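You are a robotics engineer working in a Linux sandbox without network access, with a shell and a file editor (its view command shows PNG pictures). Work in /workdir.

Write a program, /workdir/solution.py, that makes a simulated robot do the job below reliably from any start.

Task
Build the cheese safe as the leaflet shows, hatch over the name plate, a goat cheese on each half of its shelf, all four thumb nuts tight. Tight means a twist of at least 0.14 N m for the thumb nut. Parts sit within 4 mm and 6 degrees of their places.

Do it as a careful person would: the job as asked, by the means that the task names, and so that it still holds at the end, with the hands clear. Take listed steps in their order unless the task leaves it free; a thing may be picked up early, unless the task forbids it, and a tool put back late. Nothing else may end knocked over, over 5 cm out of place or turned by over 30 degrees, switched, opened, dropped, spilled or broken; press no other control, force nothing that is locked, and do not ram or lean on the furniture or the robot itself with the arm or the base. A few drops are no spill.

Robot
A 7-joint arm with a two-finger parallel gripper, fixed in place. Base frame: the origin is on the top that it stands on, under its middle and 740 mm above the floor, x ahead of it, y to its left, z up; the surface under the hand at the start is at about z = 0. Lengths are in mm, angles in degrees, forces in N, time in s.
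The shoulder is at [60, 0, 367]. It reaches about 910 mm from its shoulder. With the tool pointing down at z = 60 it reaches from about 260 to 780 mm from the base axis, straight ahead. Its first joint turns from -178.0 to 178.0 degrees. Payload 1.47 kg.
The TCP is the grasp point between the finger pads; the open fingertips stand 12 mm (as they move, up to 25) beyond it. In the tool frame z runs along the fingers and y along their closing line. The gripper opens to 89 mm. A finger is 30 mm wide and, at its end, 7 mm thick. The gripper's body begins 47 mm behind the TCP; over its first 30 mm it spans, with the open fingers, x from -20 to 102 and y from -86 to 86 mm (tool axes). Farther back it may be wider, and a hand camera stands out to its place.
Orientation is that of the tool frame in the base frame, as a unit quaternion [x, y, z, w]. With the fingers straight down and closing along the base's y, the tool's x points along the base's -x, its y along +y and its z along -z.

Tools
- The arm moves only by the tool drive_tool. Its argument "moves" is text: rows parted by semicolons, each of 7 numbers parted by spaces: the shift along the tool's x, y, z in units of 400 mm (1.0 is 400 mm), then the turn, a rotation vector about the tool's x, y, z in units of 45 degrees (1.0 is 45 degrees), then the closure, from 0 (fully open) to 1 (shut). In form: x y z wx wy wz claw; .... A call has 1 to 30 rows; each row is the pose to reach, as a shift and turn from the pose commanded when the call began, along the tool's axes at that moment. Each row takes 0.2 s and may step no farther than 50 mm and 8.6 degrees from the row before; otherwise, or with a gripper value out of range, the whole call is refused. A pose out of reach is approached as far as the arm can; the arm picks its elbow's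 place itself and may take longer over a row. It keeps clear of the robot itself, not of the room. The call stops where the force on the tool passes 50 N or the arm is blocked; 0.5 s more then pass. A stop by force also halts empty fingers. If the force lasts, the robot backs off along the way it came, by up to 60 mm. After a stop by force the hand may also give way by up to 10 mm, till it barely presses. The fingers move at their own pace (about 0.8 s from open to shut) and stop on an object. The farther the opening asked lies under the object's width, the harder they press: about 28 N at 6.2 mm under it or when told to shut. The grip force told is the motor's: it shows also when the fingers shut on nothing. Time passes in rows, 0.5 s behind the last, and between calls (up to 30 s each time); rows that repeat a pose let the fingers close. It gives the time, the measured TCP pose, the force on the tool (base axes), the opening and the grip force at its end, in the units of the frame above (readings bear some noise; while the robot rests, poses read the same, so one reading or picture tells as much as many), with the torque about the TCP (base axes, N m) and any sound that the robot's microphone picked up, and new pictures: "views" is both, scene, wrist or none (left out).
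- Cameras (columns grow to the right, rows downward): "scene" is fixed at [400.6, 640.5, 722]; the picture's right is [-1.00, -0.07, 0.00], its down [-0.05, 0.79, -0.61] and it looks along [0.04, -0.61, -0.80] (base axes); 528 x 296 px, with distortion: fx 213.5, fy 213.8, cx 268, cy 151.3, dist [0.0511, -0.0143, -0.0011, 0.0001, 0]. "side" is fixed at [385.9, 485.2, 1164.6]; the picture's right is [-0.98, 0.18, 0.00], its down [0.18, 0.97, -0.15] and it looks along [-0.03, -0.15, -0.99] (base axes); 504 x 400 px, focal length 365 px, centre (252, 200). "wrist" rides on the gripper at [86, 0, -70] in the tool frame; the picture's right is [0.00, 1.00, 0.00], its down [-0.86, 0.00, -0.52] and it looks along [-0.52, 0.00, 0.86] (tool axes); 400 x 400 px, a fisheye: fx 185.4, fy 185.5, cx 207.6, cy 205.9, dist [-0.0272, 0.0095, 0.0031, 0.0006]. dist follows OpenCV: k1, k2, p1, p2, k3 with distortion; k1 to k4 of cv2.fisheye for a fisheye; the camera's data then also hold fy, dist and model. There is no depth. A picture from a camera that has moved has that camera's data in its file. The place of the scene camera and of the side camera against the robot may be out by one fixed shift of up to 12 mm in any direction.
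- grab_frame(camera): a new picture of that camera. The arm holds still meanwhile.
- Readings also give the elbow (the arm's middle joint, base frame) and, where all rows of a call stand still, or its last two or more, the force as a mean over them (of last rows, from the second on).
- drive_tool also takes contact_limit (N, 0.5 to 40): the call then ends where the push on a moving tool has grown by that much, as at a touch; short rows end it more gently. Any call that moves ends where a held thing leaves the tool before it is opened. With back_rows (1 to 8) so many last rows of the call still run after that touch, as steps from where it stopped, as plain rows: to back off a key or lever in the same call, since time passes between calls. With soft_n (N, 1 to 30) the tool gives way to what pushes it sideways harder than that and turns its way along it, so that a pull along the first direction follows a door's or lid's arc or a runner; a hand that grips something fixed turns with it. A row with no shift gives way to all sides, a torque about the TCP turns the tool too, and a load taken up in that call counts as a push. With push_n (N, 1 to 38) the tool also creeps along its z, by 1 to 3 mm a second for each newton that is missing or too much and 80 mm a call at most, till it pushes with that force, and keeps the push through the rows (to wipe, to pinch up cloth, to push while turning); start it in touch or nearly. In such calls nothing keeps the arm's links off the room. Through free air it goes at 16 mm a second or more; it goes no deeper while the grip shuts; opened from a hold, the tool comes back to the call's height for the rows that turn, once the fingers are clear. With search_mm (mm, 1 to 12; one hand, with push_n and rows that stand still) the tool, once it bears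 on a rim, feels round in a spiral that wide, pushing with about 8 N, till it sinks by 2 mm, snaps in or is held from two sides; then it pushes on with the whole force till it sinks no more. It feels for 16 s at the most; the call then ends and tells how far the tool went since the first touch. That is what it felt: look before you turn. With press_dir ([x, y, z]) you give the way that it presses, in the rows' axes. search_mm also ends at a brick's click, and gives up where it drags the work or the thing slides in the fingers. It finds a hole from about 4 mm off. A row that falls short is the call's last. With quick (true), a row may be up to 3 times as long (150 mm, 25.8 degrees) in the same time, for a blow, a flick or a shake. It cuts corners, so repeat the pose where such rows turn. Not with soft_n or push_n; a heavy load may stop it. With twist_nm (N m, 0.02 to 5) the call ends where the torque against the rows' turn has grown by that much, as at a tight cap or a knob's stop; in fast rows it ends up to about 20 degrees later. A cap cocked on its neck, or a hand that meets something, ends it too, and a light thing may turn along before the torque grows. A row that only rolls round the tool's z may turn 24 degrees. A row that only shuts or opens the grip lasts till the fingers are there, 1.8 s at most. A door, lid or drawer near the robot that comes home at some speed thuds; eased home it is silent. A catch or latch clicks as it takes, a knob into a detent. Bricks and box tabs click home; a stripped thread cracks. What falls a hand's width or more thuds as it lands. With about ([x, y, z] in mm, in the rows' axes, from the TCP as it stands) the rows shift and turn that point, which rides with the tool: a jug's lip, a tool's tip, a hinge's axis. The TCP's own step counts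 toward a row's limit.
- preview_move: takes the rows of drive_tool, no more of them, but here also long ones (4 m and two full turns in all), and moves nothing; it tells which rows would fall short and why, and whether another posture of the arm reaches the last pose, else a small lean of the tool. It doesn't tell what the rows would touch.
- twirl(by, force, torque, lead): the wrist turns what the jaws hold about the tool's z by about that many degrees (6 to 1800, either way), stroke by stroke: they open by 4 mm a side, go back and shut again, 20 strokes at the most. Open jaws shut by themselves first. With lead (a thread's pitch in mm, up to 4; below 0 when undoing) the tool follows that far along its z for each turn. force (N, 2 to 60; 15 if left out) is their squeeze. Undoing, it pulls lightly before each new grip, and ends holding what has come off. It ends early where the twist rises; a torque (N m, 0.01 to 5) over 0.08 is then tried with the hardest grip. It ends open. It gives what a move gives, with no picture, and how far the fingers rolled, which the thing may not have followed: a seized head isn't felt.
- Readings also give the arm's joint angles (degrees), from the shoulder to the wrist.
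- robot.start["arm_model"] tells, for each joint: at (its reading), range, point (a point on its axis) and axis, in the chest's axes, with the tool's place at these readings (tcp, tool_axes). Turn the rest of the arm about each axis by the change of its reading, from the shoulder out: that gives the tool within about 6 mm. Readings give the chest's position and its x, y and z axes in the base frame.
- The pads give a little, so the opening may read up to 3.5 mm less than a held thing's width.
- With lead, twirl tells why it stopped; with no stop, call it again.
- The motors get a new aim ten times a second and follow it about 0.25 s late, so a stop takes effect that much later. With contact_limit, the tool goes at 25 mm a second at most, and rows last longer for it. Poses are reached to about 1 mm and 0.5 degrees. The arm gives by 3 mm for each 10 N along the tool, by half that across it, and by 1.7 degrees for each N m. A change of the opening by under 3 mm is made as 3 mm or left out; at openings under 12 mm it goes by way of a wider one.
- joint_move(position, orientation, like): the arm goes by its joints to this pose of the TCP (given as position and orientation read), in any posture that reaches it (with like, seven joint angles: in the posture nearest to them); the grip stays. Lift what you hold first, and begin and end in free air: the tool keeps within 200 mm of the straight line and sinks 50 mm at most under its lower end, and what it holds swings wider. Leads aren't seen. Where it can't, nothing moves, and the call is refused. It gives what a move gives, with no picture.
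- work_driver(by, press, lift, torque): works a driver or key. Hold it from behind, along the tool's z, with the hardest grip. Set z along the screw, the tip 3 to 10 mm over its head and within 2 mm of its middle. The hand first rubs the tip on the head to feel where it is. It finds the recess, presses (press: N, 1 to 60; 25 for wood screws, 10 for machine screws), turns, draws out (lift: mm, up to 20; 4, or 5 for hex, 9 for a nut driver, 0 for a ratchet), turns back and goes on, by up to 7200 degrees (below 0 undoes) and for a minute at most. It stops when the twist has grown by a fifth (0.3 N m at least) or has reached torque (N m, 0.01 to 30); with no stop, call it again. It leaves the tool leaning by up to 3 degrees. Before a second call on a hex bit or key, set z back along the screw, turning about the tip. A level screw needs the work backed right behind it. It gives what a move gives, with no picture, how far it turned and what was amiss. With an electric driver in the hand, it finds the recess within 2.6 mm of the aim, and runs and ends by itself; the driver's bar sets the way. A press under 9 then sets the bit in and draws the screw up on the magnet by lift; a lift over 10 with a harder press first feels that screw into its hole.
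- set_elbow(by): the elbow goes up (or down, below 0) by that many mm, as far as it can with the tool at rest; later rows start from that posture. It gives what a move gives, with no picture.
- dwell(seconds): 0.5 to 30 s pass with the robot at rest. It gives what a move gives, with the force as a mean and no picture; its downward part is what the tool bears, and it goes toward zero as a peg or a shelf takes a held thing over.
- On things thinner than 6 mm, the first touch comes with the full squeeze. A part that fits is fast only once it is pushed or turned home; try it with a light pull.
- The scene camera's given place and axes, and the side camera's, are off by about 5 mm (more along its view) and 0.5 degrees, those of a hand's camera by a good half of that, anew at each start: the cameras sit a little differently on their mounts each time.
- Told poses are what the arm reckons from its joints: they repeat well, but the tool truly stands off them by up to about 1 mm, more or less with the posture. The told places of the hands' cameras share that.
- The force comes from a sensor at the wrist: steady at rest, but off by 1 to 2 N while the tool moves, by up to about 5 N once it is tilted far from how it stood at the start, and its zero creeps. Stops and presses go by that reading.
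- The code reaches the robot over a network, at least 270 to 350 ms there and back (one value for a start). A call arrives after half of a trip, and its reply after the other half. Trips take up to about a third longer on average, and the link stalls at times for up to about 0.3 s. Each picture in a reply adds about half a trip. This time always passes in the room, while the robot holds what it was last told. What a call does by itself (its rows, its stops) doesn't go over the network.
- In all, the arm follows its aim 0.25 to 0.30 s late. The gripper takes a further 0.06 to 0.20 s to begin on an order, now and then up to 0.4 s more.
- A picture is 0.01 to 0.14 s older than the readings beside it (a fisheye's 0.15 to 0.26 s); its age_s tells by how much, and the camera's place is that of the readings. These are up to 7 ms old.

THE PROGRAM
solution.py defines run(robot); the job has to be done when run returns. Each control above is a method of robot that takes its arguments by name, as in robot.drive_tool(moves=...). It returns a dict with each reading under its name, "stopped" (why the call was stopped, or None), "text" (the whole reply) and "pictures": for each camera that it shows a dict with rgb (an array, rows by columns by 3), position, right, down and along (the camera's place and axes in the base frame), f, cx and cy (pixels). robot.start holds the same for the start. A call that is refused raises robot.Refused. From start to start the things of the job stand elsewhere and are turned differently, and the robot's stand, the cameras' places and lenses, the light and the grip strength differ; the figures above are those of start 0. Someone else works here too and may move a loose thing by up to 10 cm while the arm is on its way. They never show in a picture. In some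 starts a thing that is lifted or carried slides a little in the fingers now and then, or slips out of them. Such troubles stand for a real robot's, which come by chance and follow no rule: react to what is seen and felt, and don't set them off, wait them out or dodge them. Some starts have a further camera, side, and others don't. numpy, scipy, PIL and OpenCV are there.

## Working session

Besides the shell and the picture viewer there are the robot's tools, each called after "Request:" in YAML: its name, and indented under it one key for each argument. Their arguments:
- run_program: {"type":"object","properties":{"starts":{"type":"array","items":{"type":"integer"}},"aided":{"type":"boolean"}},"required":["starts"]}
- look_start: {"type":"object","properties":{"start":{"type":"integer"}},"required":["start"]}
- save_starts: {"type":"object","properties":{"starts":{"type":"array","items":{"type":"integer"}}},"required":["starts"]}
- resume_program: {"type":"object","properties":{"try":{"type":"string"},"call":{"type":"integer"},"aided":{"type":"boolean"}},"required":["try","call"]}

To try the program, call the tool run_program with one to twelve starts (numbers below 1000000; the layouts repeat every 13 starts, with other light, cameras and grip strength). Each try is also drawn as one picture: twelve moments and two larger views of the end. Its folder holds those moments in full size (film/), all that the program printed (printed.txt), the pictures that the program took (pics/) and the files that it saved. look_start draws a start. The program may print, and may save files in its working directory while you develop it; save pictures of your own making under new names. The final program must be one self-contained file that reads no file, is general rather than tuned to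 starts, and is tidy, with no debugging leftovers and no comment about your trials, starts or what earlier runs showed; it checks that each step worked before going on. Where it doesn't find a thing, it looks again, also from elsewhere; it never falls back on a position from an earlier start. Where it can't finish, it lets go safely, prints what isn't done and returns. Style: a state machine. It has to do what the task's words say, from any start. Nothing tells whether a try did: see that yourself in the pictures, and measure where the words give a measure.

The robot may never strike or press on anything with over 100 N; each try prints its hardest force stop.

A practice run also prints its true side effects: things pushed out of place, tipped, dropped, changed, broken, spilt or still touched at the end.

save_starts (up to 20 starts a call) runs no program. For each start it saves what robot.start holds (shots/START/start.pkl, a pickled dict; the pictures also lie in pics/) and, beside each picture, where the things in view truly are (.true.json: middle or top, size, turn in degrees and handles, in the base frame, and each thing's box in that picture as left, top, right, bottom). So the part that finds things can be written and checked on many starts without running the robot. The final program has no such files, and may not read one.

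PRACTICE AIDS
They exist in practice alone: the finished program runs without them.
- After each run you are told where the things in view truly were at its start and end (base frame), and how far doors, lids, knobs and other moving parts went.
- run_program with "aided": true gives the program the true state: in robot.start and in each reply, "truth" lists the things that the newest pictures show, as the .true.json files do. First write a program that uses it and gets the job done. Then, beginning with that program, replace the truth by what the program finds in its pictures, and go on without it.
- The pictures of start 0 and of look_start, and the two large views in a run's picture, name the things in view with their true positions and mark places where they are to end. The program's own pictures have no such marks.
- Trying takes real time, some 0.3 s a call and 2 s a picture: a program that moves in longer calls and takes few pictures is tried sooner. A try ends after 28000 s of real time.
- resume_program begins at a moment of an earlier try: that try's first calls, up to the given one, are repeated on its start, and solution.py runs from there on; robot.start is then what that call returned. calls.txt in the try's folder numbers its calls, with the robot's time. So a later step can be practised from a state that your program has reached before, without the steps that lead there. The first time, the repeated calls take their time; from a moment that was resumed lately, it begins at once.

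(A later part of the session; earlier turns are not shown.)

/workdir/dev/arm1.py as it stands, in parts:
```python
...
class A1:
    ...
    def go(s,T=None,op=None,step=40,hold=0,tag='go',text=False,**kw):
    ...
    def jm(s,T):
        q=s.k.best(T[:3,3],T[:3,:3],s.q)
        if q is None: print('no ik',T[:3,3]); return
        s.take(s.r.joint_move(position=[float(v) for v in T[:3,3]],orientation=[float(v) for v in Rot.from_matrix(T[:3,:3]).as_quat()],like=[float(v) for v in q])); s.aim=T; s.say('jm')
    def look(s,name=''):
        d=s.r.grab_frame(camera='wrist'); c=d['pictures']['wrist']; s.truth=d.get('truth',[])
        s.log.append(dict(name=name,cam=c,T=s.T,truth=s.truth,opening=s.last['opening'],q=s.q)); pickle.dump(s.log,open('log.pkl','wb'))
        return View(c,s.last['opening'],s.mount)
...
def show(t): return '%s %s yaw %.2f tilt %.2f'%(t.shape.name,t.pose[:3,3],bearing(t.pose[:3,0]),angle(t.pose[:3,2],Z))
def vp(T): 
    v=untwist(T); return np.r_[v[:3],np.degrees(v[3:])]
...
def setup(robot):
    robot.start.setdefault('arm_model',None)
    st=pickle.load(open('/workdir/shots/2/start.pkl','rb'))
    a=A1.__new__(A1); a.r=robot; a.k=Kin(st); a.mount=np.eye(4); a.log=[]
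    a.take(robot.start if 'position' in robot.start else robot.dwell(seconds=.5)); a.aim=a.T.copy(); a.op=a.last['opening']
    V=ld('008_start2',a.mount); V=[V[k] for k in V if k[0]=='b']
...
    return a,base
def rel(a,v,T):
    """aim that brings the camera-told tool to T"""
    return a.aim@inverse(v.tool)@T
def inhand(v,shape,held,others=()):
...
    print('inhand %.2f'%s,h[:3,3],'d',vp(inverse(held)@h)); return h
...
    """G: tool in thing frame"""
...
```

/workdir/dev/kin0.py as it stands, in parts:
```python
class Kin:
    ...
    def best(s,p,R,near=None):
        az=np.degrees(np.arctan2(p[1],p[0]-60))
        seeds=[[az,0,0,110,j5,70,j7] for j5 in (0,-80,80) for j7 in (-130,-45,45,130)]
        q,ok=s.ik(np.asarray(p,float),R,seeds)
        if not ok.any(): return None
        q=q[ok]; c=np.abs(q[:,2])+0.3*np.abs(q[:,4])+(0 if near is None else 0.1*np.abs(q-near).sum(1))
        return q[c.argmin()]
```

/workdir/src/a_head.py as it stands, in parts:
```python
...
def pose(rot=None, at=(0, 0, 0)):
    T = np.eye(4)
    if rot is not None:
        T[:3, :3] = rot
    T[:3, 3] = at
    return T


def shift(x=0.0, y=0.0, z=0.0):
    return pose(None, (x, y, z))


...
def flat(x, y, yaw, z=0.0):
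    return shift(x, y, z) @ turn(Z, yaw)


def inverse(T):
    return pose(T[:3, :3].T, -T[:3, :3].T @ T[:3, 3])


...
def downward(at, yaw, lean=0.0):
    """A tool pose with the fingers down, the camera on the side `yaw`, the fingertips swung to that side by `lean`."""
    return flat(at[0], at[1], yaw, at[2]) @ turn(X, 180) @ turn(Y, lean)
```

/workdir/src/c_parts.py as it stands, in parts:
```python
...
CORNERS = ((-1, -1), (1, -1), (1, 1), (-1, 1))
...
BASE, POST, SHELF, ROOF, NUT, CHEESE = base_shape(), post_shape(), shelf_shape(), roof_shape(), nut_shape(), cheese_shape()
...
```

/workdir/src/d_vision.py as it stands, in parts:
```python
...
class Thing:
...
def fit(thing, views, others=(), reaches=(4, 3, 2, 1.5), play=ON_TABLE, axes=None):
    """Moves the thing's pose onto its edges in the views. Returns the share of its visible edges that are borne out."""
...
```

```bash
cd /workdir && cat src/c_parts.py src/d_vision.py
```

```text
ROD_X, ROD_Y, ROD_TOP = 90.0, 62.0, 184.0
SOCKET_FLOOR, DECK = 20.0, 25.0
POST_HEIGHT, SCREEN_HEIGHT, HATCH_HEIGHT, SHELF_PLATE, ROOF_PLATE, NUT_HEIGHT = 145.0, 66.0, 174.0, 8.0, 10.0, 28.0
LONG, SHORT, THICK = 78.6, 50.6, 3.9
CORNERS = ((-1, -1), (1, -1), (1, 1), (-1, 1))


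def base_shape():
    s, half = Shape('base', 6), 15.8
    s.box(-114, 114, -86, 86, 4, SOCKET_FLOOR)
    s.box(half - ROD_X, ROD_X - half, -86, 86, 4, DECK)
    s.box(-114, 114, half - ROD_Y, ROD_Y - half, 4, DECK)
    s.prism(rectangle(-114, 114, -86, 86), 4, DECK)
    for side in (1, -1):
        s.box(side * 114, side * (ROD_X + half), -86, 86, 4, DECK)
        s.box(-114, 114, side * 86, side * (ROD_Y + half), 4, DECK)
    for a, b in CORNERS:
        x, y = a * ROD_X, b * ROD_Y
        s.loop(rectangle(x - half, x + half, y - half, y + half), DECK)
        s.loop(rectangle(x - half, x + half, y - half, y + half), SOCKET_FLOOR)
        s.cylinder(x, y, 2.75, SOCKET_FLOOR, ROD_TOP)
        s.sides(x, y, 2.75, 40, 160, 12)
        s.sides(x, y, 2.75, 172, 182, 3)
    return s.finish()


def post_shape():
    """The grooves are in the faces toward +x and +y."""
    s, h, w, d = Shape('post', 4), 15.0, 4.6, 10.5
    s.box(-h, d, -h, d, 0, POST_HEIGHT)
    for corner in ((-h, h, -h, -w), (-h, -w, -h, h), (w, h, w, h)):
        s.box(*corner, 0, POST_HEIGHT)
    outline = [(-h, -h), (h, -h), (h, -w), (d, -w), (d, w), (h, w), (h, h), (w, h), (w, d), (-w, d), (-w, h), (-h, h)]
    for z in (0, POST_HEIGHT):
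        s.loop(outline, z)
        s.ring(0, 0, 5.15, z, 12)
    for corner in outline:
        s.line((*corner, 0), (*corner, POST_HEIGHT), 10)
    return s.finish()


def panel_shape(name, half, height):
    s = Shape(name, 5)
    s.box(-half, half, -THICK, THICK, 0, height)
    for a, b in CORNERS:
        s.line((a * half, b * THICK, 0), (a * half, b * THICK, height))
        s.line((-half, a * THICK, max(b, 0) * height), (half, a * THICK, max(b, 0) * height))
        s.line((a * half, -2.7, max(b, 0) * height), (a * half, 2.7, max(b, 0) * height), 1.3)
    return s.finish()


def shelf_shape():
    s, x, y, back, front = Shape('shelf', 6), 74.4, 46.4, 66.0, -57.0
    s.box(-94, 94, -y, y, 0, SHELF_PLATE)
    s.box(-x, x, front, back, 0, SHELF_PLATE)
    s.prism([(-x, front), (x, front), (x, -y), (94, -y), (94, y), (x, y), (x, back), (-x, back), (-x, y), (-94, y),
             (-94, -y), (-x, -y)], 0, SHELF_PLATE)
    s.box(-5.6, 5.6, -40, 40, 0, 33)
    s.prism(rectangle(-5.6, 5.6, -40, 40), SHELF_PLATE, 33)
    return s.finish()


def roof_shape():
    s, x, y, ear, notch = Shape('roof', 6), 109.3, 81.2, 80.4, -57.0
    s.box(-x, x, notch, y, 0, ROOF_PLATE)
    for side in (1, -1):
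        s.box(side * ear, side * x, -y, y, 0, ROOF_PLATE)
    for a, b in CORNERS:
        s.ring(a * ROD_X, b * ROD_Y, 3.6, ROOF_PLATE, 10)
    s.prism([(-x, -y), (-ear, -y), (-ear, notch), (ear, notch), (ear, -y), (x, -y), (x, y), (-x, y)], 0, ROOF_PLATE)
    s.box(-38.5, 38.5, -6.6, 6.6, 31.5, 43)
    s.prism(rectangle(-38.5, 38.5, -6.6, 6.6), 31.5, 43)
    return s.finish()


def nut_shape():
    s, neck = Shape('nut', 2.5, tint=1), 12.0
    s.cylinder(0, 0, 8, 0, neck + 1)
    s.cylinder(0, 0, 9.5, neck, NUT_HEIGHT)
    s.sides(0, 0, 8, 0, neck)
    s.sides(0, 0, 9.5, neck, NUT_HEIGHT)
    for radius, z in ((8, 0), (9.5, neck), (9.5, NUT_HEIGHT)):
        s.ring(0, 0, radius, z, 16)
    return s.finish()


def cheese_shape():
    s = Shape('cheese', 4, tint=-1)
    s.cylinder(0, 0, 25, 5, 25)
    s.cylinder(0, 0, 21, 0, 30)
    s.sides(0, 0, 25, 5, 25)
    for radius, z in ((21, 30), (25, 25), (25, 5)):
        s.ring(0, 0, radius, z, 28)
    return s.finish()


BASE, POST, SHELF, ROOF, NUT, CHEESE = base_shape(), post_shape(), shelf_shape(), roof_shape(), nut_shape(), cheese_shape()
LONG_SCREEN, SHORT_SCREEN = panel_shape('long screen', LONG, SCREEN_HEIGHT), panel_shape('short screen', SHORT, SCREEN_HEIGHT)
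HATCH = panel_shape('hatch', LONG, HATCH_HEIGHT)


# ---------------------------------------------------------------- pictures

CAMERA = pose(np.array([[0, 1, 0], [-0.8566, 0, -0.516], [-0.516, 0, 0.8566]]).T, (86.4, 0, -70))
EDGE_BIAS = 0.2  # pixels by which light and bevels shift a whole edge


class View:
    """A picture of the wrist camera. `mount` is shared by all views: the camera's true pose against its told one."""

    def __init__(self, picture, opening, mount):
        self.told = pose(Rotation.from_matrix(np.array([picture[k] for k in ('right', 'down', 'along')]).T).as_matrix(),
                         picture['position'])
        self.focal = np.array([picture['f'], picture.get('fy', picture['f'])])
        self.centre = np.array([picture['cx'], picture['cy']])
        self.lens = np.array(picture['dist'], float)
        self.mount, self.opening = mount, opening
        self.tool = self.told @ inverse(CAMERA)
        rgb = picture['rgb'].astype(np.float32)
        h, w = rgb.shape[:2]
        white = np.median(rgb[int(0.87 * h):int(0.95 * h), int(0.4 * w):int(0.6 * w)].reshape(-1, 3), axis=0)
        self.rgb = rgb * (white.mean() / np.maximum(white, 1)).astype(np.float32)
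        self.usable = self._usable(h, w)
        grey = self.rgb.mean(2)
        grain = np.abs(grey - cv2.GaussianBlur(grey, (0, 0), 1.2))[self.usable]
        self.grain = max(0.5, 1.5 * float(np.median(grain)))

    def yellow(self):
        """How yellow each pixel is: about 0.15 for cheese, 0.4 for wood and 0.7 for brass, whose glints are filled in."""
        _, green, blue = cv2.GaussianBlur(self.rgb, (0, 0), 0.6).transpose(2, 0, 1)
        return cv2.morphologyEx((green - blue) / (green + 8), cv2.MORPH_CLOSE, np.ones((3, 3), np.uint8))

    @property
    def pose(self):
        return self.told @ self.mount

    @property
    def eye(self):
        return self.pose[:3, 3]

    def _usable(self, h, w):
        """Where the picture shows the room: inside the lens's circle and not the hand."""
        mask = np.zeros((h, w), np.uint8)
        cv2.circle(mask, (int(round(self.centre[0])), int(round(self.centre[1]))), int(1.09 * self.focal[0]), 1, -1)
        for solid in hand_outline(self.opening):
            hull = cv2.convexHull(self.project(apply(self.tool, solid)).astype(np.float32))
            cv2.fillConvexPoly(mask, np.round(hull * 8).astype(np.int32), 0, shift=3)
        return cv2.erode(mask, np.ones((5, 5), np.uint8), borderValue=0).astype(bool)

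    def _stretch(self, theta):
        t = theta * theta
        return 1 + t * (self.lens[0] + t * (self.lens[1] + t * (self.lens[2] + t * self.lens[3])))

    def pixels(self, local):
        """Pixels of points given in the camera's frame."""
        r = np.hypot(local[..., 0], local[..., 1]) + 1e-9
        theta = np.minimum(np.arctan2(r, local[..., 2]), 1.6)
        return local[..., :2] * (theta * self._stretch(theta) / r)[..., None] * self.focal + self.centre

    def project(self, points):
        return self.pixels(apply(inverse(self.pose), points))

    def rays(self, pixels):
        xy = (np.asarray(pixels, float) - self.centre) / self.focal
        r = np.linalg.norm(xy, axis=-1, keepdims=True) + 1e-9
        theta = r
        for _ in range(6):
            theta = r / self._stretch(theta)
        return np.concatenate([xy / r * np.sin(theta), np.cos(theta)], -1) @ self.pose[:3, :3].T

    def on_level(self, pixels, z):
        rays = self.rays(pixels)
        return self.eye + rays * ((z - self.eye[2]) / np.minimum(rays[..., 2:], -1e-3))

    def shows(self, pixels):
        h, w = self.usable.shape
        return self.usable[np.clip(np.round(pixels[..., 1]), 0, h - 1).astype(int),
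                           np.clip(np.round(pixels[..., 0]), 0, w - 1).astype(int)]

    def sample(self, pixels, image=None):
        """Values of the picture (or of an image made from it) at the pixels."""
        image = self.rgb if image is None else image
        grid = np.asarray(pixels, np.float32).reshape(-1, 2)
        n, width = len(grid), 1024
        grid = np.pad(grid, ((0, -n % width if n else width), (0, 0))).reshape(-1, width, 2)
        values = cv2.remap(image, grid, None, cv2.INTER_LINEAR, borderMode=cv2.BORDER_REPLICATE)
        return values.reshape((-1,) + image.shape[2:])[:n].reshape(pixels.shape[:-1] + image.shape[2:])

    def open_to(self, points, things):
        """Which points none of the things hides."""
        seen = np.ones(len(points), bool)
        for thing in things:
            back = inverse(thing.pose)
            eye, local = apply(back, self.eye), apply(back, points)
            ray = local - eye
            along = np.clip(((thing.shape.middle - eye) * ray).sum(1) / (ray * ray).sum(1), 0, 1)
            near = seen & (np.linalg.norm(eye + ray * along[:, None] - thing.shape.middle, axis=1) < thing.shape.radius)
            if near.any():
                seen[near] = ~thing.shape.hides(eye, local[near])
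        return seen


def hand_outline(opening):
    """Convex solids, in the tool's frame, that cover what the wrist camera sees of the hand."""
    half, tip = opening / 2, fingertip(opening)
    solids = [list(itertools.product((-20, 27), (-56, 56), (-120, -46)))]
    for side in (1, -1):
        solids.append([(x, side * (half + y), tip - z) for x in (-15, 15.5)
                       for y, z in ((0, 0), (6, 0), (9.5, 8), (15, 14), (15, 44), (0, 44))])
        solids.append([(x, side * y, z) for x in (-14, 14.5)
                       for y, z in ((half + 17, tip - 38), (half - 1, tip - 42), (half / 2 - 2, -50),
                                    (54 + 0.4 * opening, -38 - 0.25 * opening), (50, -75))])
    return [np.array(solid, float) for solid in solids]


def fingertip(opening):
    """How far the fingertips stand beyond the TCP at this opening."""
    return np.interp(opening, (0, 15, 30, 48, 70, 89), (25, 24.8, 23.8, 21.6, 17.3, 12))


class Thing:
    def __init__(self, shape, T):
        self.shape, self.pose = shape, T

    @property
    def middle(self):
        return apply(self.pose, self.shape.middle)


class Match:
    """The edges of a thing's model, each paired with the likeliest edge across it in one view."""

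    def __init__(self, thing, view, reach, others=()):
        shape, T = thing.shape, thing.pose
        eye = apply(inverse(T), view.eye)
        local = shape.edges(eye)
        world = apply(T, local)
        pixels = view.project(world)
        index = np.flatnonzero(view.shows(pixels))
        index = index[~shape.hides(eye, local[index])]
        index = index[view.open_to(world[index], [other for other in others if other is not thing])]
        along = view.project(world[index] + shape.tangents[index] @ T[:3, :3].T * 0.1) - pixels[index]
        span = np.linalg.norm(along, axis=1) * 10 * shape.spans[index]
        inside = shape.inner_side(eye, local[index], shape.tangents[index]) if shape.tint else np.ones(len(index))
        keep = (span > 0.8) & (inside != 0)
        index, along, span, inside = index[keep], unit(along[keep]), span[keep], inside[keep]
        self.view, self.index, self.local, self.pixels = view, index, local[index], pixels[index]
        self.normal = along[:, ::-1] * (1, -1) * inside[:, None]
        self.count, self.share = len(index), np.minimum(span, 5) / 5
        if not self.count:
            self.offset = self.weight = self.strength = np.zeros(0)
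            return
        self._search(shape.tint, along, span, reach)
        ids = shape.ids[index]
        gap = self.pixels[None] - self.pixels[:, None]
        across = np.abs((gap * self.normal[:, None]).sum(2))
        crowded = ((np.abs((gap * along[:, None]).sum(2)) < np.maximum(span, 2)[None] * 0.6)
                   & (np.abs(along @ along.T) > 0.9) & (ids[None] != ids[:, None]))
        doubt = (crowded * across * np.exp(-0.5 * (across / 1.6) ** 2)).max(1)
        self.weight = self.share * (self.strength > 0) / (0.2 ** 2 + (0.9 / np.maximum(self.strength, 1)) ** 2 + doubt ** 2)
        self.weight /= 1 + EDGE_BIAS ** 2 * np.bincount(ids, self.weight)[ids]

    def _search(self, tint, along, span, reach):
        view = self.view
        steps = np.arange(-math.ceil(2 * reach) - 3, math.ceil(2 * reach) + 4) * 0.5
        spread = np.clip(span / 2, 0.6, 2.5)[:, None] * np.linspace(-1, 1, 5)
        grid = (self.pixels[:, None, None] + self.normal[:, None, None] * steps[:, None, None]
                + along[:, None, None] * spread[:, None, :, None])
        if tint:
            strip = tint * view.sample(grid, view.yellow).mean(2)
            slope = np.maximum(strip[:, 3:] - strip[:, :-3], 0) / 1.5
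            strength = slope / (0.012 + 0.003 * view.grain)
        else:
            strip = view.sample(grid).mean(2)
            slope = np.linalg.norm(strip[:, 3:] - strip[:, :-3], axis=2) / 1.5
            strength = slope / (0.7 * view.grain + 0.008 * (strip[:, 3:] + strip[:, :-3]).mean(2))
        before, middle, after, strength, steps = slope[:, :-2], slope[:, 1:-1], slope[:, 2:], strength[:, 1:-1], steps[1:-4] + 0.75
        peaks = (middle >= before) & (middle > after) & view.shows(self.pixels[:, None] + self.normal[:, None] * steps[:, None])
        merit = peaks * np.sqrt(np.minimum(strength, 12)) * (strength > 1) * np.exp(-0.5 * (steps / (0.6 * reach)) ** 2)
        best = np.arange(self.count), merit.argmax(1)
        bend = np.minimum(before[best] - 2 * middle[best] + after[best], -1e-6)
        self.offset = steps[best[1]] + np.clip(0.25 * (before[best] - after[best]) / bend, -0.25, 0.25)
        self.strength = np.where(merit[best] > 0, strength[best], 0)

    def agreement(self, tolerance=0.8):
        """Summed over the visible edges: how well a clear edge of the picture lies on each."""
        return float((self.share * np.clip(self.strength / 2 - 0.5, 0, 1) * np.exp(-0.5 * (self.offset / tolerance) ** 2)).sum())

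    def rates(self, T):
        """Errors in pixels, and how they change with a twist of the thing and with one of the camera."""
        to_camera = inverse(self.view.pose) @ T
        point = apply(to_camera, self.local)
        pixels = self.view.pixels(point)
        rate = np.stack([((self.view.pixels(point + 0.01 * axis) - pixels) * self.normal).sum(1) * 100 for axis in np.eye(3)], 1)
        own = rate @ to_camera[:3, :3]
        error = self.offset - ((pixels - self.pixels) * self.normal).sum(1)
        return error, np.c_[own, np.cross(self.local, own)], -np.c_[rate, np.cross(point, rate)]


def stiffness(T, shifts, turns, axes=None):
    """Information matrix for a twist of the pose T, from its play along and about `axes` (the room's, if left out)."""
    R = T[:3, :3] if axes is None else axes[:3, :3].T @ T[:3, :3]
    info = np.zeros((6, 6))
    info[:3, :3] = R.T @ np.diag(1 / np.square(shifts)) @ R
    info[3:, 3:] = R.T @ np.diag(1 / np.square(np.radians(turns))) @ R
    return info


ON_TABLE = ((30, 30, 0.4), (0.1, 0.1, 20))
FREE = ((30, 30, 30), (20, 20, 20))


def fit(thing, views, others=(), reaches=(4, 3, 2, 1.5), play=ON_TABLE, axes=None):
    """Moves the thing's pose onto its edges in the views. Returns the share of its visible edges that are borne out."""
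    prior, info = thing.pose, stiffness(thing.pose, *play, axes)
    for reach in reaches:
        matches = [m for m in (Match(thing, view, reach, others) for view in views) if m.count]
        for scale in (0.6, 0.4, 0.3):
            A, b = info.copy(), -info @ untwist(inverse(prior) @ thing.pose)
            for match in matches:
                error, rate, _ = match.rates(thing.pose)
                weight = match.weight / (1 + (error / (scale * reach)) ** 2) ** 2
                A += rate.T @ (rate * weight[:, None])
                b += rate.T @ (weight * error)
            thing.pose = thing.pose @ twist(np.linalg.solve(A, b))
    return support(thing, views, others)


def support(thing, views, others=(), tolerance=0.8):
    matches = [Match(thing, view, 1.5 * tolerance + 0.3, others) for view in views]
    return sum(m.agreement(tolerance) for m in matches) / (sum(m.share.sum() for m in matches) + 4)


def calibrate(mount, things, views, others=(), reaches=(4, 3, 2, 2, 1.5, 1.5)):
    """Fits the camera's mount together with the poses of things that rest level on the table."""
    priors, play = [thing.pose for thing in things], np.r_[[3.0] * 3, np.radians([0.4] * 3)]
    n = 6 + 6 * len(things)
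    for reach in reaches:
        A, b = np.zeros((n, n)), np.zeros(n)
        A[:6, :6], b[:6] = np.diag(1 / play ** 2), -untwist(mount) / play ** 2
        for i, (thing, prior) in enumerate(zip(things, priors)):
            own = np.arange(6) + 6 + 6 * i
            info = stiffness(thing.pose, (30, 30, 0.2), (0.05, 0.05, 20))
            A[np.ix_(own, own)] += info
            b[own] -= info @ untwist(inverse(prior) @ thing.pose)
            both = np.r_[0:6, own]
            for view in views:
                match = Match(thing, view, reach, others)
                if match.count:
                    error, rate, camera_rate = match.rates(thing.pose)
                    J = np.c_[camera_rate, rate]
                    weight = match.weight / (1 + (error / (0.45 * reach)) ** 2) ** 2
                    A[np.ix_(both, both)] += J.T @ (J * weight[:, None])
                    b[both] += J.T @ (weight * error)
        step = np.linalg.solve(A, b).reshape(-1, 6)
        mount[:] = mount @ twist(step[0])
        for thing, change in zip(things, step[1:]):
            thing.pose = thing.pose @ twist(change)
```

```bash
cd /workdir && cat dev/common.py dev/arm1.py dev/mk.sh dev/kin0.py dev/t9.py dev/tr.py dev/m.py dev/viz.py
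```

```text
import sys,pickle,glob,json,time; sys.path.insert(0,'/workdir/dev')
from mont import mont
import os
for f in sorted(glob.glob('/workdir/src/*.py'))+['/workdir/dev/viz.py']: exec(compile(open(f).read(),f,'exec'))
np.set_printoptions(precision=2,suppress=True,linewidth=160)
def survey(n):
    f=glob.glob(f'/workdir/runs/00[67]_start{n}/log.pkl')[0]; L=[l for l in pickle.load(open(f,'rb')) if l['name'][0]=='s']
    mount=np.eye(4); T={}
    for l in L:
        for t in l['truth']: T[(t['name'],tuple(t['centre']))]=t
    return [View(l['cam'],l['opening'],mount) for l in L],list(T.values())
import pickle,time
Rot=Rotation
np.set_printoptions(precision=2,suppress=True,linewidth=170)
class A1:
    def __init__(s,robot):
        s.r=robot; s.k=Kin(robot.start); s.take(robot.start); s.aim=s.T.copy(); s.op=s.last['opening']; s.mount=np.eye(4); s.log=[]; s.truth=robot.start.get('truth',[])
    def take(s,d):
        s.last=d; s.T=pose(Rot.from_quat(d['orientation']).as_matrix(),d['position']); s.q=np.array(d['joint angles']); return d
    def say(s,tag):
        d=s.last; e=untwist(inverse(s.aim)@s.T)
        print(tag,s.T[:3,3],'err',s.T[:3,3]-s.aim[:3,3],np.degrees(e[3:]).round(1),'F',d['force'],'M',d['wrist_torque'],'op',d['opening'],d['finger_force'],(d['stopped'] or '')[:60])
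    def go(s,T=None,op=None,step=40,hold=0,tag='go',text=False,**kw):
        T=s.aim if T is None else T
        if op is not None: s.op=op
        d,a=apart(s.aim,T); n=max(1,math.ceil(d/step),math.ceil(a/8))
        w=untwist(inverse(s.aim)@T)
        rows=['%.6f %.6f %.6f %.6f %.6f %.6f %.4f'%(*(w[:3]*i/n/400),*(np.degrees(w[3:])*i/n/45),np.clip(1-s.op/88.9,0,1)) for i in list(range(1,n+1))+[n]*hold]
        d=s.take(s.r.drive_tool(moves='; '.join(rows),**kw)); s.aim=T
        s.say(tag)
        if text: print('   |',[l for l in d['text'].split('\n') if not l.startswith(('clock','position','orient','force','wrist_t','opening','finger_f','joint a','elbow','chest','truth'))])
        if d['stopped'] or 'push_n' in kw or 'soft_n' in kw: s.aim=s.T.copy()
        return d
    def jm(s,T):
        q=s.k.best(T[:3,3],T[:3,:3],s.q)
        if q is None: print('no ik',T[:3,3]); return
        s.take(s.r.joint_move(position=[float(v) for v in T[:3,3]],orientation=[float(v) for v in Rot.from_matrix(T[:3,:3]).as_quat()],like=[float(v) for v in q])); s.aim=T; s.say('jm')
    def look(s,name=''):
        d=s.r.grab_frame(camera='wrist'); c=d['pictures']['wrist']; s.truth=d.get('truth',[])
        s.log.append(dict(name=name,cam=c,T=s.T,truth=s.truth,opening=s.last['opening'],q=s.q)); pickle.dump(s.log,open('log.pkl','wb'))
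        return View(c,s.last['opening'],s.mount)
    def side(s,name='',cam='scene'):
        s.r.grab_frame(camera=cam)
def show(t): return '%s %s yaw %.2f tilt %.2f'%(t.shape.name,t.pose[:3,3],bearing(t.pose[:3,0]),angle(t.pose[:3,2],Z))
def vp(T): 
    v=untwist(T); return np.r_[v[:3],np.degrees(v[3:])]
def view_pose(at,yaw,dist,lean=0):
    """tool pose with the camera's axis through `at` from dist"""
    T=downward((0,0,0),yaw,lean); C=T@CAMERA
    T[:3,3]=np.asarray(at)-C[:3,2]*dist-C[:3,3]; return T
def ld(run,mount):
    return {l['name']:View(l['cam'],l['opening'],mount) for l in pickle.load(open('/workdir/runs/%s/log.pkl'%run,'rb'))}
def setup(robot):
    robot.start.setdefault('arm_model',None)
    st=pickle.load(open('/workdir/shots/2/start.pkl','rb'))
    a=A1.__new__(A1); a.r=robot; a.k=Kin(st); a.mount=np.eye(4); a.log=[]
    a.take(robot.start if 'position' in robot.start else robot.dwell(seconds=.5)); a.aim=a.T.copy(); a.op=a.last['opening']
    V=ld('008_start2',a.mount); V=[V[k] for k in V if k[0]=='b']
    base=Thing(BASE,flat(428,-19,135)); a.mount[:]=pickle.load(open('/workdir/dev/hand.pkl','rb'))[1][2]; fit(base,V,reaches=(8,6,4,3,2,1.5),play=((30,30,1),(.2,.2,20)))
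    return a,base
def rel(a,v,T):
    """aim that brings the camera-told tool to T"""
    return a.aim@inverse(v.tool)@T
def inhand(v,shape,held,others=()):
    t=Thing(shape,v.tool@held); s=fit(t,[v],others,play=((2,2,1),(1,2,1)) if shape is POST else ((.15,1,.15),(1,.1,1)),axes=v.tool); h=inverse(v.tool)@t.pose
    print('inhand %.2f'%s,h[:3,3],'d',vp(inverse(held)@h)); return h
def pick(a,t,G,op,others=(),up=40,lift=None,name='',close=0,play=((30,30,.5),(.3,.3,20))):
    """G: tool in thing frame"""
    T=t.pose@G
    hi=T@shift(0,0,-up); top=hi.copy(); top[2,3]=max(260,hi[2,3])
    a.jm(top@turn(Z,90) if a.k.best(top[:3,3],(top@turn(Z,90))[:3,:3]) is not None else top@turn(Z,-90)); W=[a.look(name+'0')]; a.jm(top); a.go(hi,op=op); W.append(a.look(name+'1'))
    print('fit',fit(t,W,others,reaches=(6,4,3,2,1.5),play=play),show(t))
    a.go(rel(a,W[-1],t.pose@G),step=15,contact_limit=10); a.go(op=close); v=a.look(name+'2')
    held=inverse(v.tool)@t.pose
    a.go(shift(0,0,lift or 40)@a.aim,step=15); held=inhand(a.look(name+'3'),t.shape,held)
    return held

def put(a,base,things,shape,held,rel_slot,above,op,name,soft=2,limit=12):
    slot=base.pose@rel_slot
    hi=slot@shift(0,0,above+6)@inverse(held); a.go(shift(0,0,max(0,hi[2,3]+15-a.aim[2,3]))@a.aim)
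    a.jm(shift(0,0,15)@hi); a.go(hi); v=a.look(name); held=inhand(v,shape,held)
    b=Thing(BASE,base.pose); print(fit(b,[v],things[1:]+[Thing(shape,v.tool@held)],play=((1,1,.3),(.1,.1,.3))),vp(inverse(base.pose)@b.pose))
    slot=b.pose@rel_slot
    a.go(rel(a,v,slot@shift(0,0,above+2)@inverse(held)),step=10)
    P=lambda dz: a.aim@held@shift(0,0,dz)@inverse(held)
    z0=a.aim[2,3]
    a.go(P(-10),step=3,contact_limit=limit,hold=2)
    if a.last['stopped']: a.look(name+'x'); a.go(hold=3,push_n=10,search_mm=3,text=True)
    left=above+2-(z0-a.T[2,3])
    a.go(P(-left-4),step=10,contact_limit=limit)
    print('left',above+2-(z0-a.T[2,3])); a.look(name+'y')
    a.go(op=op); a.go(shift(0,0,max(30,230-a.aim[2,3]))@a.aim); things.append(Thing(shape,slot))
def lying(x,y,yaw,z=9.,tilt=90): return flat(x,y,yaw,z)@turn(Y,tilt)@shift(0,0,-14)
def findnut(views,xy,play=((6,6,.5),(20,3,20))):
    R=[]
    for yaw in range(0,360,30):
        t=Thing(NUT,lying(*xy,yaw)); R.append((fit(t,views,reaches=(6,4,3,2),play=play,axes=flat(0,0,yaw)),t))
    R.sort(key=lambda r:-r[0]); t=R[0][1]; flip=max([s for s,u in R if u.pose[:3,2]@t.pose[:3,2]<0],default=0)
    print('nut %.2f flip %.2f'%(R[0][0],flip),t.middle,'yaw %.1f tilt %.1f'%(bearing(t.pose[:3,2]),angle(t.pose[:3,2],Z))); return t
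#!/bin/bash
cd /workdir; cat src/a_head.py src/b_shape.py src/c_parts.py src/d_vision.py dev/kin0.py dev/arm1.py "$@" > solution.py
class Kin:
    def __init__(s,start):
        m=start['arm_model']
        ax=np.array(start['chest axes'],float); o=np.array(start['chest position'],float)
        s.at=np.radians(m['at']); s.lim=np.array(m['range'],float)
        s.pt=np.array(m['point'])@ax+o; s.ax=np.array([unit(a) for a in np.array(m['axis'])@ax])
        s.tcp=np.array(m['tcp'])@ax+o; s.R0=Rot.from_matrix((np.array(m['tool_axes'])@ax).T).as_matrix()
        s.K=np.array([[[0,-a[2],a[1]],[a[2],0,-a[0]],[-a[1],a[0],0]] for a in s.ax]); s.K2=s.K@s.K
    def fk(s,q):
        q=np.atleast_2d(q); d=np.radians(q)-s.at; n=len(q)
        R=np.tile(np.eye(3),(n,1,1)); t=np.zeros((n,3)); pts=[]; axs=[]
        for i in range(7):
            pts.append(R@s.pt[i]+t); axs.append(R@s.ax[i])
            E=np.eye(3)+np.sin(d[:,i,None,None])*s.K[i]+(1-np.cos(d[:,i,None,None]))*s.K2[i]
            R=R@E; t=pts[-1]-R@s.pt[i]
        return R@s.tcp+t,R@s.R0,np.stack(pts,1),np.stack(axs,1)
    def ik(s,p,R,seeds,it=60,pull=0.15):
        q=np.array(np.atleast_2d(seeds),float)
        for k in range(it):
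            P,Q,pts,axs=s.fk(q)
            e=np.concatenate([(p-P)/300,Rot.from_matrix(R@Q.transpose(0,2,1)).as_rotvec()],1)
            J=np.concatenate([np.cross(axs,P[:,None]-pts)/300,axs],2).transpose(0,2,1)
            Ji=J.transpose(0,2,1)@np.linalg.inv(J@J.transpose(0,2,1)+1e-4*np.eye(6))
            dq=(Ji@e[...,None])[...,0]
            if k<it-8:
                g=np.zeros_like(q); g[:,2]=-np.radians(q[:,2]); 
                g+=6*np.radians(np.clip(s.lim[:,0]+15-q,0,None)-np.clip(q-s.lim[:,1]+15,0,None))
                dq+=pull*(g-(Ji@(J@g[...,None]))[...,0])
            dq*=np.minimum(1,0.35/np.abs(dq).max(1,keepdims=True).clip(1e-9))
            q=np.clip(q+np.degrees(dq),s.lim[:,0]+3,s.lim[:,1]-3)
        P,Q,_,_=s.fk(q)
        ok=(np.linalg.norm(P-p,axis=1)<0.5)&(Rot.from_matrix(R@Q.transpose(0,2,1)).magnitude()<0.005)
        return q,ok
    def best(s,p,R,near=None):
        az=np.degrees(np.arctan2(p[1],p[0]-60))
        seeds=[[az,0,0,110,j5,70,j7] for j5 in (0,-80,80) for j7 in (-130,-45,45,130)]
        q,ok=s.ik(np.asarray(p,float),R,seeds)
        if not ok.any(): return None
        q=q[ok]; c=np.abs(q[:,2])+0.3*np.abs(q[:,4])+(0 if near is None else 0.1*np.abs(q-near).sum(1))
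        return q[c.argmin()]
exec(open('/workdir/dev/common.py').read())
exec(open('/workdir/dev/kin0.py').read()); exec(open('/workdir/dev/arm1.py').read())
import copy
M0=pickle.load(open('dev/mounts0.pkl','rb'));SH={s.name:s for s in (BASE,POST,ROOF,SHELF)}
SEG=np.array([[(-14,44.45,8),(-14,44.45,-22)],[(-11,44.45,11),(10,44.45,11)],[(15,47.8,11.5),(15,51.2,11.5)],[(15,52.3,9.5),(15,52.6,-2.5)],[(15,53.5,-8),(15,53.5,-25)],
 [(25,2,-47.4),(25,28,-47.4)],[(20,51.4,-55),(20,52.4,-62)],[(21,37,-47.8),(20,44.5,-47.8)]],float)
def hand(SEG):
    s=Shape('hand',2.);own=[]
    for side in (1,-1):
        for i,(a,b) in enumerate(SEG):
            n0=len(s.points);s.line(a*(1,side,1),b*(1,side,1),step=1 if i in(2,6,7) else 2);n=len(s.points)-n0
            own+=[(i,side,(j+.5)/n) for j in range(n)]
    s.middle=np.zeros(3);s.radius=1;return s,np.array(own)
D={}
for n,(m,th) in M0.items():
    f=glob.glob(f'/workdir/runs/00[67]_start{n}/log.pkl')[0]; L=[l for l in pickle.load(open(f,'rb')) if l['name'][0]=='s']
    V=[View(l['cam'],l['opening'],m) for l in L];h=copy.copy(V[0]);h.rgb=np.mean([v.rgb for v in V],0);h.usable=np.ones((400,400),bool);h.grain=1.
    D[n]=(m,V,h,[Thing(SH[a],b) for a,b in th])
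S0=SEG.copy();K=SEG.size
for reach in (6,5,4,3,2,2,1.5,1.5,1.5,1.5):
    N=K+6*len(D);A=np.zeros((N,N));b=np.zeros(N);s,own=hand(SEG)
    for i in range(len(SEG)):
        t=unit(SEG[i,1]-SEG[i,0]);sd=.8 if i<5 else 4
        for e in (0,1):
            sl=slice(6*i+3*e,6*i+3*e+3);I=np.eye(3)/sd**2+np.outer(t,t)*100;A[sl,sl]+=I;b[sl]+=I@(S0[i,e]-SEG[i,e])
    EH=[];back=[]
    for c,(n,(m,V,h,things)) in enumerate(D.items()):
        sl=np.arange(6)+K+6*c;play=np.r_[2,2,5.,np.radians([.3]*3)];A[sl,sl]+=1/play**2;b[sl]-=untwist(m)/play**2
        M=Match(Thing(s,h.tool),h,reach);e,rt,rc=M.rates(h.tool);G=np.zeros((M.count,N));G[:,sl]=rc
        for r,(i,side,u) in enumerate(own[M.index]):
            i=int(i);g=rt[r,:3]*(1,side,1);G[r,6*i:6*i+3]=g*(1-u);G[r,6*i+3:6*i+6]=g*u
        w=M.weight/(1+(e/(.45*reach))**2)**2;A+=G.T@(G*w[:,None]);b+=G.T@(w*e);EH.append((own[M.index][:,0],e))
        for t in things:
            a=np.zeros((12,12));bb=np.zeros(12);info=stiffness(t.pose,(30,30,1.),(.25,.25,20));a[6:,6:]=info;bb[6:]=-info@untwist(inverse(flat(*t.pose[:2,3],bearing(t.pose[:3,0])))@t.pose)
            for v in V:
                if np.linalg.norm(v.eye-t.middle)>550: continue
                M=Match(t,v,min(reach,3),things)
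                if not M.count: continue
                e,rt,rc=M.rates(t.pose);G=np.c_[rc,rt];w=.05*M.weight/(1+(e/(.45*min(reach,3)))**2)**2;a+=G.T@(G*w[:,None]);bb+=G.T@(w*e)
            Ki=np.linalg.inv(a[6:,6:]);A[np.ix_(sl,sl)]+=a[:6,:6]-a[:6,6:]@Ki@a[6:,:6];b[sl]+=bb[:6]-a[:6,6:]@Ki@bb[6:];back.append((t,sl,Ki,a[6:,:6],bb[6:]))
    x=np.linalg.solve(A,b);SEG+=x[:K].reshape(SEG.shape)
    for c,(n,(m,V,h,things)) in enumerate(D.items()): m[:]=m@twist(x[K+6*c:K+6*c+6])
    for t,sl,Ki,a,bb in back: t.pose=t.pose@twist(Ki@(bb-a@x[sl]))
ids=np.concatenate([a for a,e in EH]);E=np.concatenate([e for a,e in EH]);print([round(float(np.median(np.abs(E[ids==i]))),3) for i in range(len(SEG))])
print(np.round(SEG,2).tolist());sd=np.sqrt(np.diag(np.linalg.inv(A)));print(sd[K:K+6]*[1,1,1,57,57,57])
for n,(m,V,h,things) in D.items(): print(n,vp(m),np.mean([t.pose[2,3] for t in things]).round(2),things[0].shape.name,things[0].pose[:2,2]*57.3)
pickle.dump((SEG,{n:d[0] for n,d in D.items()}),open('dev/hand.pkl','wb'))
mont([overlay(D[n][2],[Thing(hand(SEG)[0],D[n][2].tool)],4,(55,360,215,375)) for n in (5,8)],'v/a.png',1,1)
import json,glob,sys
for n in sys.argv[1:]:
    T={}
    for f in glob.glob(f'/workdir/shots/{n}/pics/*.true.json'):
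        d=json.load(open(f))
        L=d if isinstance(d,list) else d.get('things',d)
        for t in L: T[(t['name'],tuple(t['centre']))]=t
    print('start',n)
    for k,t in sorted(T.items()): print('  ',{a:b for a,b in t.items() if a not in('box',)})
exec(open('/workdir/dev/common.py').read())
L=pickle.load(open(sys.argv[1]+'/log.pkl','rb')); names=sys.argv[4:]
L=[l for l in L if not names or l['name'] in names]
mont([l['cam']['rgb'] for l in L],'/workdir/v/a.png',int(sys.argv[2]),float(sys.argv[3]),[l['name'] for l in L])
def overlay(view,things,scale=3,crop=None,match=True,others=None):
    im=cv2.resize(np.clip(view.rgb,0,255).astype(np.uint8),None,fx=scale,fy=scale,interpolation=cv2.INTER_CUBIC)
    pts=[]
    for t in things:
        m=Match(t,view,1.5,others if others is not None else things)
        for p,s in zip(m.pixels,m.strength):
            cv2.circle(im,tuple(np.round(((p+.5)*scale-.5)*16).astype(int).tolist()),12,(255,0,0) if s>0 else (0,0,255),-1,cv2.LINE_AA,4)
        pts+=list(m.pixels)
    if crop=='auto' and pts:
        pts=np.array(pts);lo=np.maximum(pts.min(0)-12,0).astype(int);hi=(pts.max(0)+12).astype(int);crop=(lo[0],hi[0],lo[1],hi[1])
    if crop and crop!='auto': im=im[int(crop[2]*scale):int(crop[3]*scale),int(crop[0]*scale):int(crop[1]*scale)]
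    return im
```

```bash
cd /workdir && cat dev/e4.py dev/e6.py && python dev/tr.py 2 && ls runs && tail -5 runs/010_start2/calls.txt && sed -n 95,99p runs/010_start2/calls.txt
```

```text
def run(robot):
    a=A1(robot)
    base=Thing(BASE,flat(428,-19,135)); V=[]
    a.go(shift(0,0,30)@a.aim)
    for yaw in (-135,-45,45,135):
        a.jm(downward((428,-19,270),yaw)); V.append(a.look('b%d'%yaw))
    fit(base,V,reaches=(8,6,4,3)); calibrate(a.mount,[base],V); print(show(base),vp(a.mount),support(base,V))
    post=Thing(POST,flat(523,100,-20)); W=[]
    for yaw in (70,-20):
        a.jm(downward((523,100,230),yaw)); W.append(a.look('p%d'%yaw))
    a.go(downward((523,100,175),-20),op=50); W.append(a.look('p'))
    print(fit(post,W,reaches=(6,4,3,2,1.5)),show(post))
    yaw=bearing(post.pose[:3,0]); G=downward(apply(post.pose,(0,0,137)),yaw)
    a.go(G,step=15); a.look('g0')
    a.go(op=0,text=True); v=a.look('g1')
    a.go(shift(0,0,15)@a.aim,step=8); v=a.look('g2')
    held=inverse(G)@post.pose
    def inhand(v):
        t=Thing(POST,v.tool@held); s=fit(t,[v],play=((3,1,3),(1,3,1)),axes=v.tool); print('inhand',s,vp(inverse(held)@inverse(v.tool)@t.pose)); return inverse(v.tool)@t.pose
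    inhand(v)
    a.go(shift(0,0,210)@a.aim); inhand(a.look('g3'))
    slot=base.pose@flat(-90,-62,0,20)
    a.jm(shift(0,0,190)@slot@inverse(held)); h=inhand(a.look('h0'))
    a.go(shift(0,0,168)@slot@inverse(held),step=10); v=a.look('h1'); inhand(v); print('tool err',v.tool[:3,3]-a.aim[:3,3])
    a.go(shift(0,0,150)@slot@inverse(held),step=4,contact_limit=4,text=True); a.look('h2')
    if a.last['stopped']: return
    a.go(shift(0,0,10)@slot@inverse(held),step=20,contact_limit=6,text=True); a.look('h3')
    a.go(shift(0,0,-4)@slot@inverse(held),step=4,contact_limit=6,text=True); inhand(a.look('h4'))
    a.go(hold=2,text=True)
    a.go(op=50); a.go(shift(0,0,70)@a.aim); v=a.look('h5')
    post.pose=slot; print(fit(post,[v],[base],play=((1,1,3),(1,1,3))),show(post),slot[:3,3])
def run(robot):
    a,base=setup(robot)
    things=[base]+[Thing(POST,base.pose@flat(cx*90,cy*62,90*i,20)) for i,(cx,cy) in enumerate(CORNERS)]
    a.jm(things[3].pose@downward((0,0,230),0)); a.go(things[3].pose@downward((0,0,150),0),step=20); a.go(op=0); a.go(op=50); a.go(shift(0,0,100)@a.aim)
    for i,(shape,xy,off,slot) in enumerate([(SHORT_SCREEN,(410,226),0,flat(90,0,90,25)),(SHORT_SCREEN,(382,255),0,flat(-90,0,90,25)),(LONG_SCREEN,(297,339),-35,flat(0,62,0,25))]):
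        t=Thing(shape,flat(*xy,45,6))
        held=pick(a,t,downward((off,0,74),0,12),22,name='s%d'%i,lift=60)
        a.go(shift(0,0,170)@a.aim)
        put(a,base,things,shape,held,slot,140,22,'i%d'%i,limit=4)
    t=Thing(SHELF,flat(797,-116,134)@shift(0,-4.5,0))
    for lean in (0,10,15,20,25,30,35):
        G=downward((0,0,36),-90,lean); T=t.pose@G@shift(0,0,-40); T[2,3]=260
        if a.k.best(T[:3,3],T[:3,:3]) is not None: break
    print('lean',lean)
    a.jm(T); W=[a.look('h0')]; a.go(t.pose@G@shift(0,0,-40),op=30); W.append(a.look('h1'));print(fit(t,W,reaches=(6,4,3,2,1.5)),show(t))
    a.go(rel(a,W[-1],t.pose@G),step=15,contact_limit=10); a.go(op=0); v=a.look('h2'); held=inverse(v.tool)@t.pose
    a.go(shift(0,0,40)@a.aim,step=15); held=inhand(a.look('h3'),SHELF,held)
    a.go(shift(-60,0,200)@a.aim)
    put(a,base,things,SHELF,held,flat(0,0,0,91),100,30,'sh',limit=5)
start 2
   {'name': 'divided shelf', 'centre': [797.0, -116.0, 17.0], 'size': [188.0, 122.0, 34.0], 'yaw': 134.0, 'tilt': 0, 'foot_top_z': [0.0, 34.0]}
   {'name': 'goat cheese', 'centre': [665.0, -50.0, 15.0], 'size': [50.0, 50.0, 30.0], 'yaw': 51.0, 'tilt': 0, 'foot_top_z': [0.0, 30.0]}
   {'name': 'goat cheese', 'centre': [737.0, 50.0, 21.0], 'size': [50.0, 50.0, 30.0], 'yaw': -15.0, 'tilt': 20, 'foot_top_z': [-4.0, 47.0]}
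   {'name': 'grooved post', 'centre': [246.0, 483.0, 73.0], 'size': [30.0, 30.0, 145.0], 'yaw': 3.0, 'tilt': 0, 'foot_top_z': [0.0, 145.0]}
   {'name': 'grooved post', 'centre': [508.0, 308.0, 73.0], 'size': [30.0, 30.0, 145.0], 'yaw': -36.0, 'tilt': 0, 'foot_top_z': [0.0, 145.0]}
   {'name': 'grooved post', 'centre': [523.0, 100.0, 73.0], 'size': [30.0, 30.0, 145.0], 'yaw': -20.0, 'tilt': 0, 'foot_top_z': [0.0, 145.0]}
   {'name': 'grooved post', 'centre': [529.0, 237.0, 73.0], 'size': [30.0, 30.0, 145.0], 'yaw': 19.0, 'tilt': 0, 'foot_top_z': [0.0, 145.0]}
   {'name': 'long screen', 'centre': [269.0, 368.0, 39.0], 'size': [158.0, 8.0, 66.0], 'yaw': -135.0, 'tilt': 0, 'foot_top_z': [6.0, 72.0]}
   {'name': 'long screen', 'centre': [297.0, 339.0, 39.0], 'size': [158.0, 8.0, 66.0], 'yaw': -135.0, 'tilt': 0, 'foot_top_z': [6.0, 72.0]}
   {'name': 'notched roof', 'centre': [613.0, -244.0, 22.0], 'size': [218.0, 162.0, 44.0], 'yaw': 161.0, 'tilt': 0, 'foot_top_z': [0.0, 44.0]}
   {'name': 'short screen', 'centre': [325.0, 311.0, 39.0], 'size': [102.0, 8.0, 66.0], 'yaw': -135.0, 'tilt': 0, 'foot_top_z': [6.0, 72.0]}
   {'name': 'short screen', 'centre': [353.0, 283.0, 39.0], 'size': [102.0, 8.0, 66.0], 'yaw': -135.0, 'tilt': 0, 'foot_top_z': [6.0, 72.0]}
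   {'name': 'short screen', 'centre': [382.0, 255.0, 39.0], 'size': [102.0, 8.0, 66.0], 'yaw': -135.0, 'tilt': 0, 'foot_top_z': [6.0, 72.0]}
   {'name': 'short screen', 'centre': [410.0, 226.0, 39.0], 'size': [102.0, 8.0, 66.0], 'yaw': -135.0, 'tilt': 0, 'foot_top_z': [6.0, 72.0]}
   {'name': 'slate base', 'centre': [428.0, -19.0, 92.0], 'size': [228.0, 172.0, 184.0], 'yaw': 135.0, 'tilt': 0, 'foot_top_z': [0.0, 184.0]}
   {'name': 'sliding hatch', 'centre': [240.0, 396.0, 93.0], 'size': [158.0, 10.0, 174.0], 'yaw': -135.0, 'tilt': 0, 'foot_top_z': [6.0, 180.0]}
002_start6
003_start0
004_start0
005_start4
006_start1
006_start2
006_start3
006_start5
006_start6
006_start7
007_start10
007_start11
007_start12
007_start13
007_start4
007_start8
007_start9
008_start2
009_start2
010_start2
011_start2
012_start2
93 165.6 s drive_tool
94 167.6 s drive_tool
95 169.3 s drive_tool
96 171.0 s drive_tool
97 171.3 s grab_frame
95 169.3 s drive_tool
96 171.0 s drive_tool
97 171.3 s grab_frame
```

View /workdir/start0/pics/000_side.png

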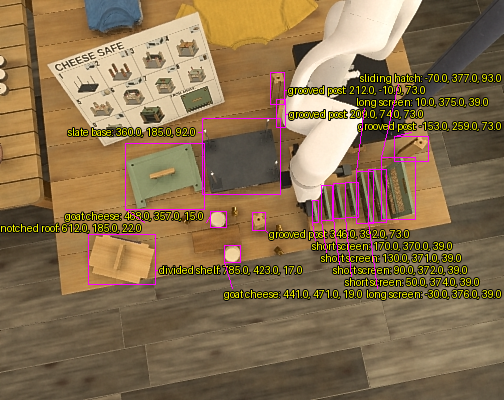

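```bash
cd /workdir && sed -i 's/s.cylinder(0, 0, 9.5, neck, NUT_HEIGHT)/s.cylinder(0, 0, 10, neck, NUT_HEIGHT)/; s/s.sides(0, 0, 9.5, neck, NUT_HEIGHT)/s.sides(0, 0, 10, neck, NUT_HEIGHT)/; s/((8, 0), (9.5, neck), (9.5, NUT_HEIGHT))/((8, 0), (10, neck), (10, NUT_HEIGHT))/; s/Shape(.nut., 2.5, tint=1), 12.0/Shape("nut", 2.5, tint=1), 11.5/' src/c_parts.py && sed -i "s/\"nut\"/'nut'/" src/c_parts.py && cat > dev/e7.py <<'E'
def run(robot):
    a,base=setup(robot)
    things=[base]+[Thing(POST,base.pose@flat(cx*90,cy*62,90*i,20)) for i,(cx,cy) in enumerate(CORNERS)]
    a.jm(things[3].pose@downward((0,0,230),0)); a.go(things[3].pose@downward((0,0,150),0),step=20); a.go(op=0); a.go(op=50); a.go(shift(0,0,100)@a.aim)
    c=Thing(CHEESE,flat(665,-50,0))
    a.jm(downward((665,-50,250),0)); a.go(downward((665,-50,90),0),op=70); W=[a.look('c0')]
    print(fit(c,W,reaches=(6,4,3,2),play=((10,10,.5),(.2,.2,.01))),show(c))
    a.go(rel(a,W[0],downward(c.middle+(0,0,9),0)),step=15)
    for op in (58,54,51,48): a.go(op=op); a.go(hold=1)
    a.look('c1'); a.go(shift(0,0,30)@a.aim); a.look('c2'); a.go(hold=3); a.go(shift(0,0,-30)@a.aim); a.go(op=70); a.go(shift(0,0,70)@a.aim); a.look('c3')
    t=Thing(ROOF,flat(613,-244,161))
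    a.go(shift(0,0,100)@a.aim)
    for yaw in (180,0):
        G=downward((0,0,46),yaw); T=t.pose@G; T[2,3]=260
        if a.k.best(T[:3,3],T[:3,:3]) is not None: break
    held=pick(a,t,G,35,name='r',lift=30)
    print(vp(held))
    a.go(shift(0,0,220)@a.aim)
    slot=base.pose@shift(0,0,165)
    a.jm(shift(0,0,45)@slot@inverse(held)); a.go(shift(0,0,24)@slot@inverse(held)); v=a.look('r4'); held=inhand(v,ROOF,held)
    a.go(rel(a,v,shift(0,0,21)@slot@inverse(held)))
    for i in range(7): a.go(shift(0,0,-.7)@a.aim,hold=2)
    a.look('r5')
E
dev/mk.sh dev/e7.py
```

```text
(no output)
```

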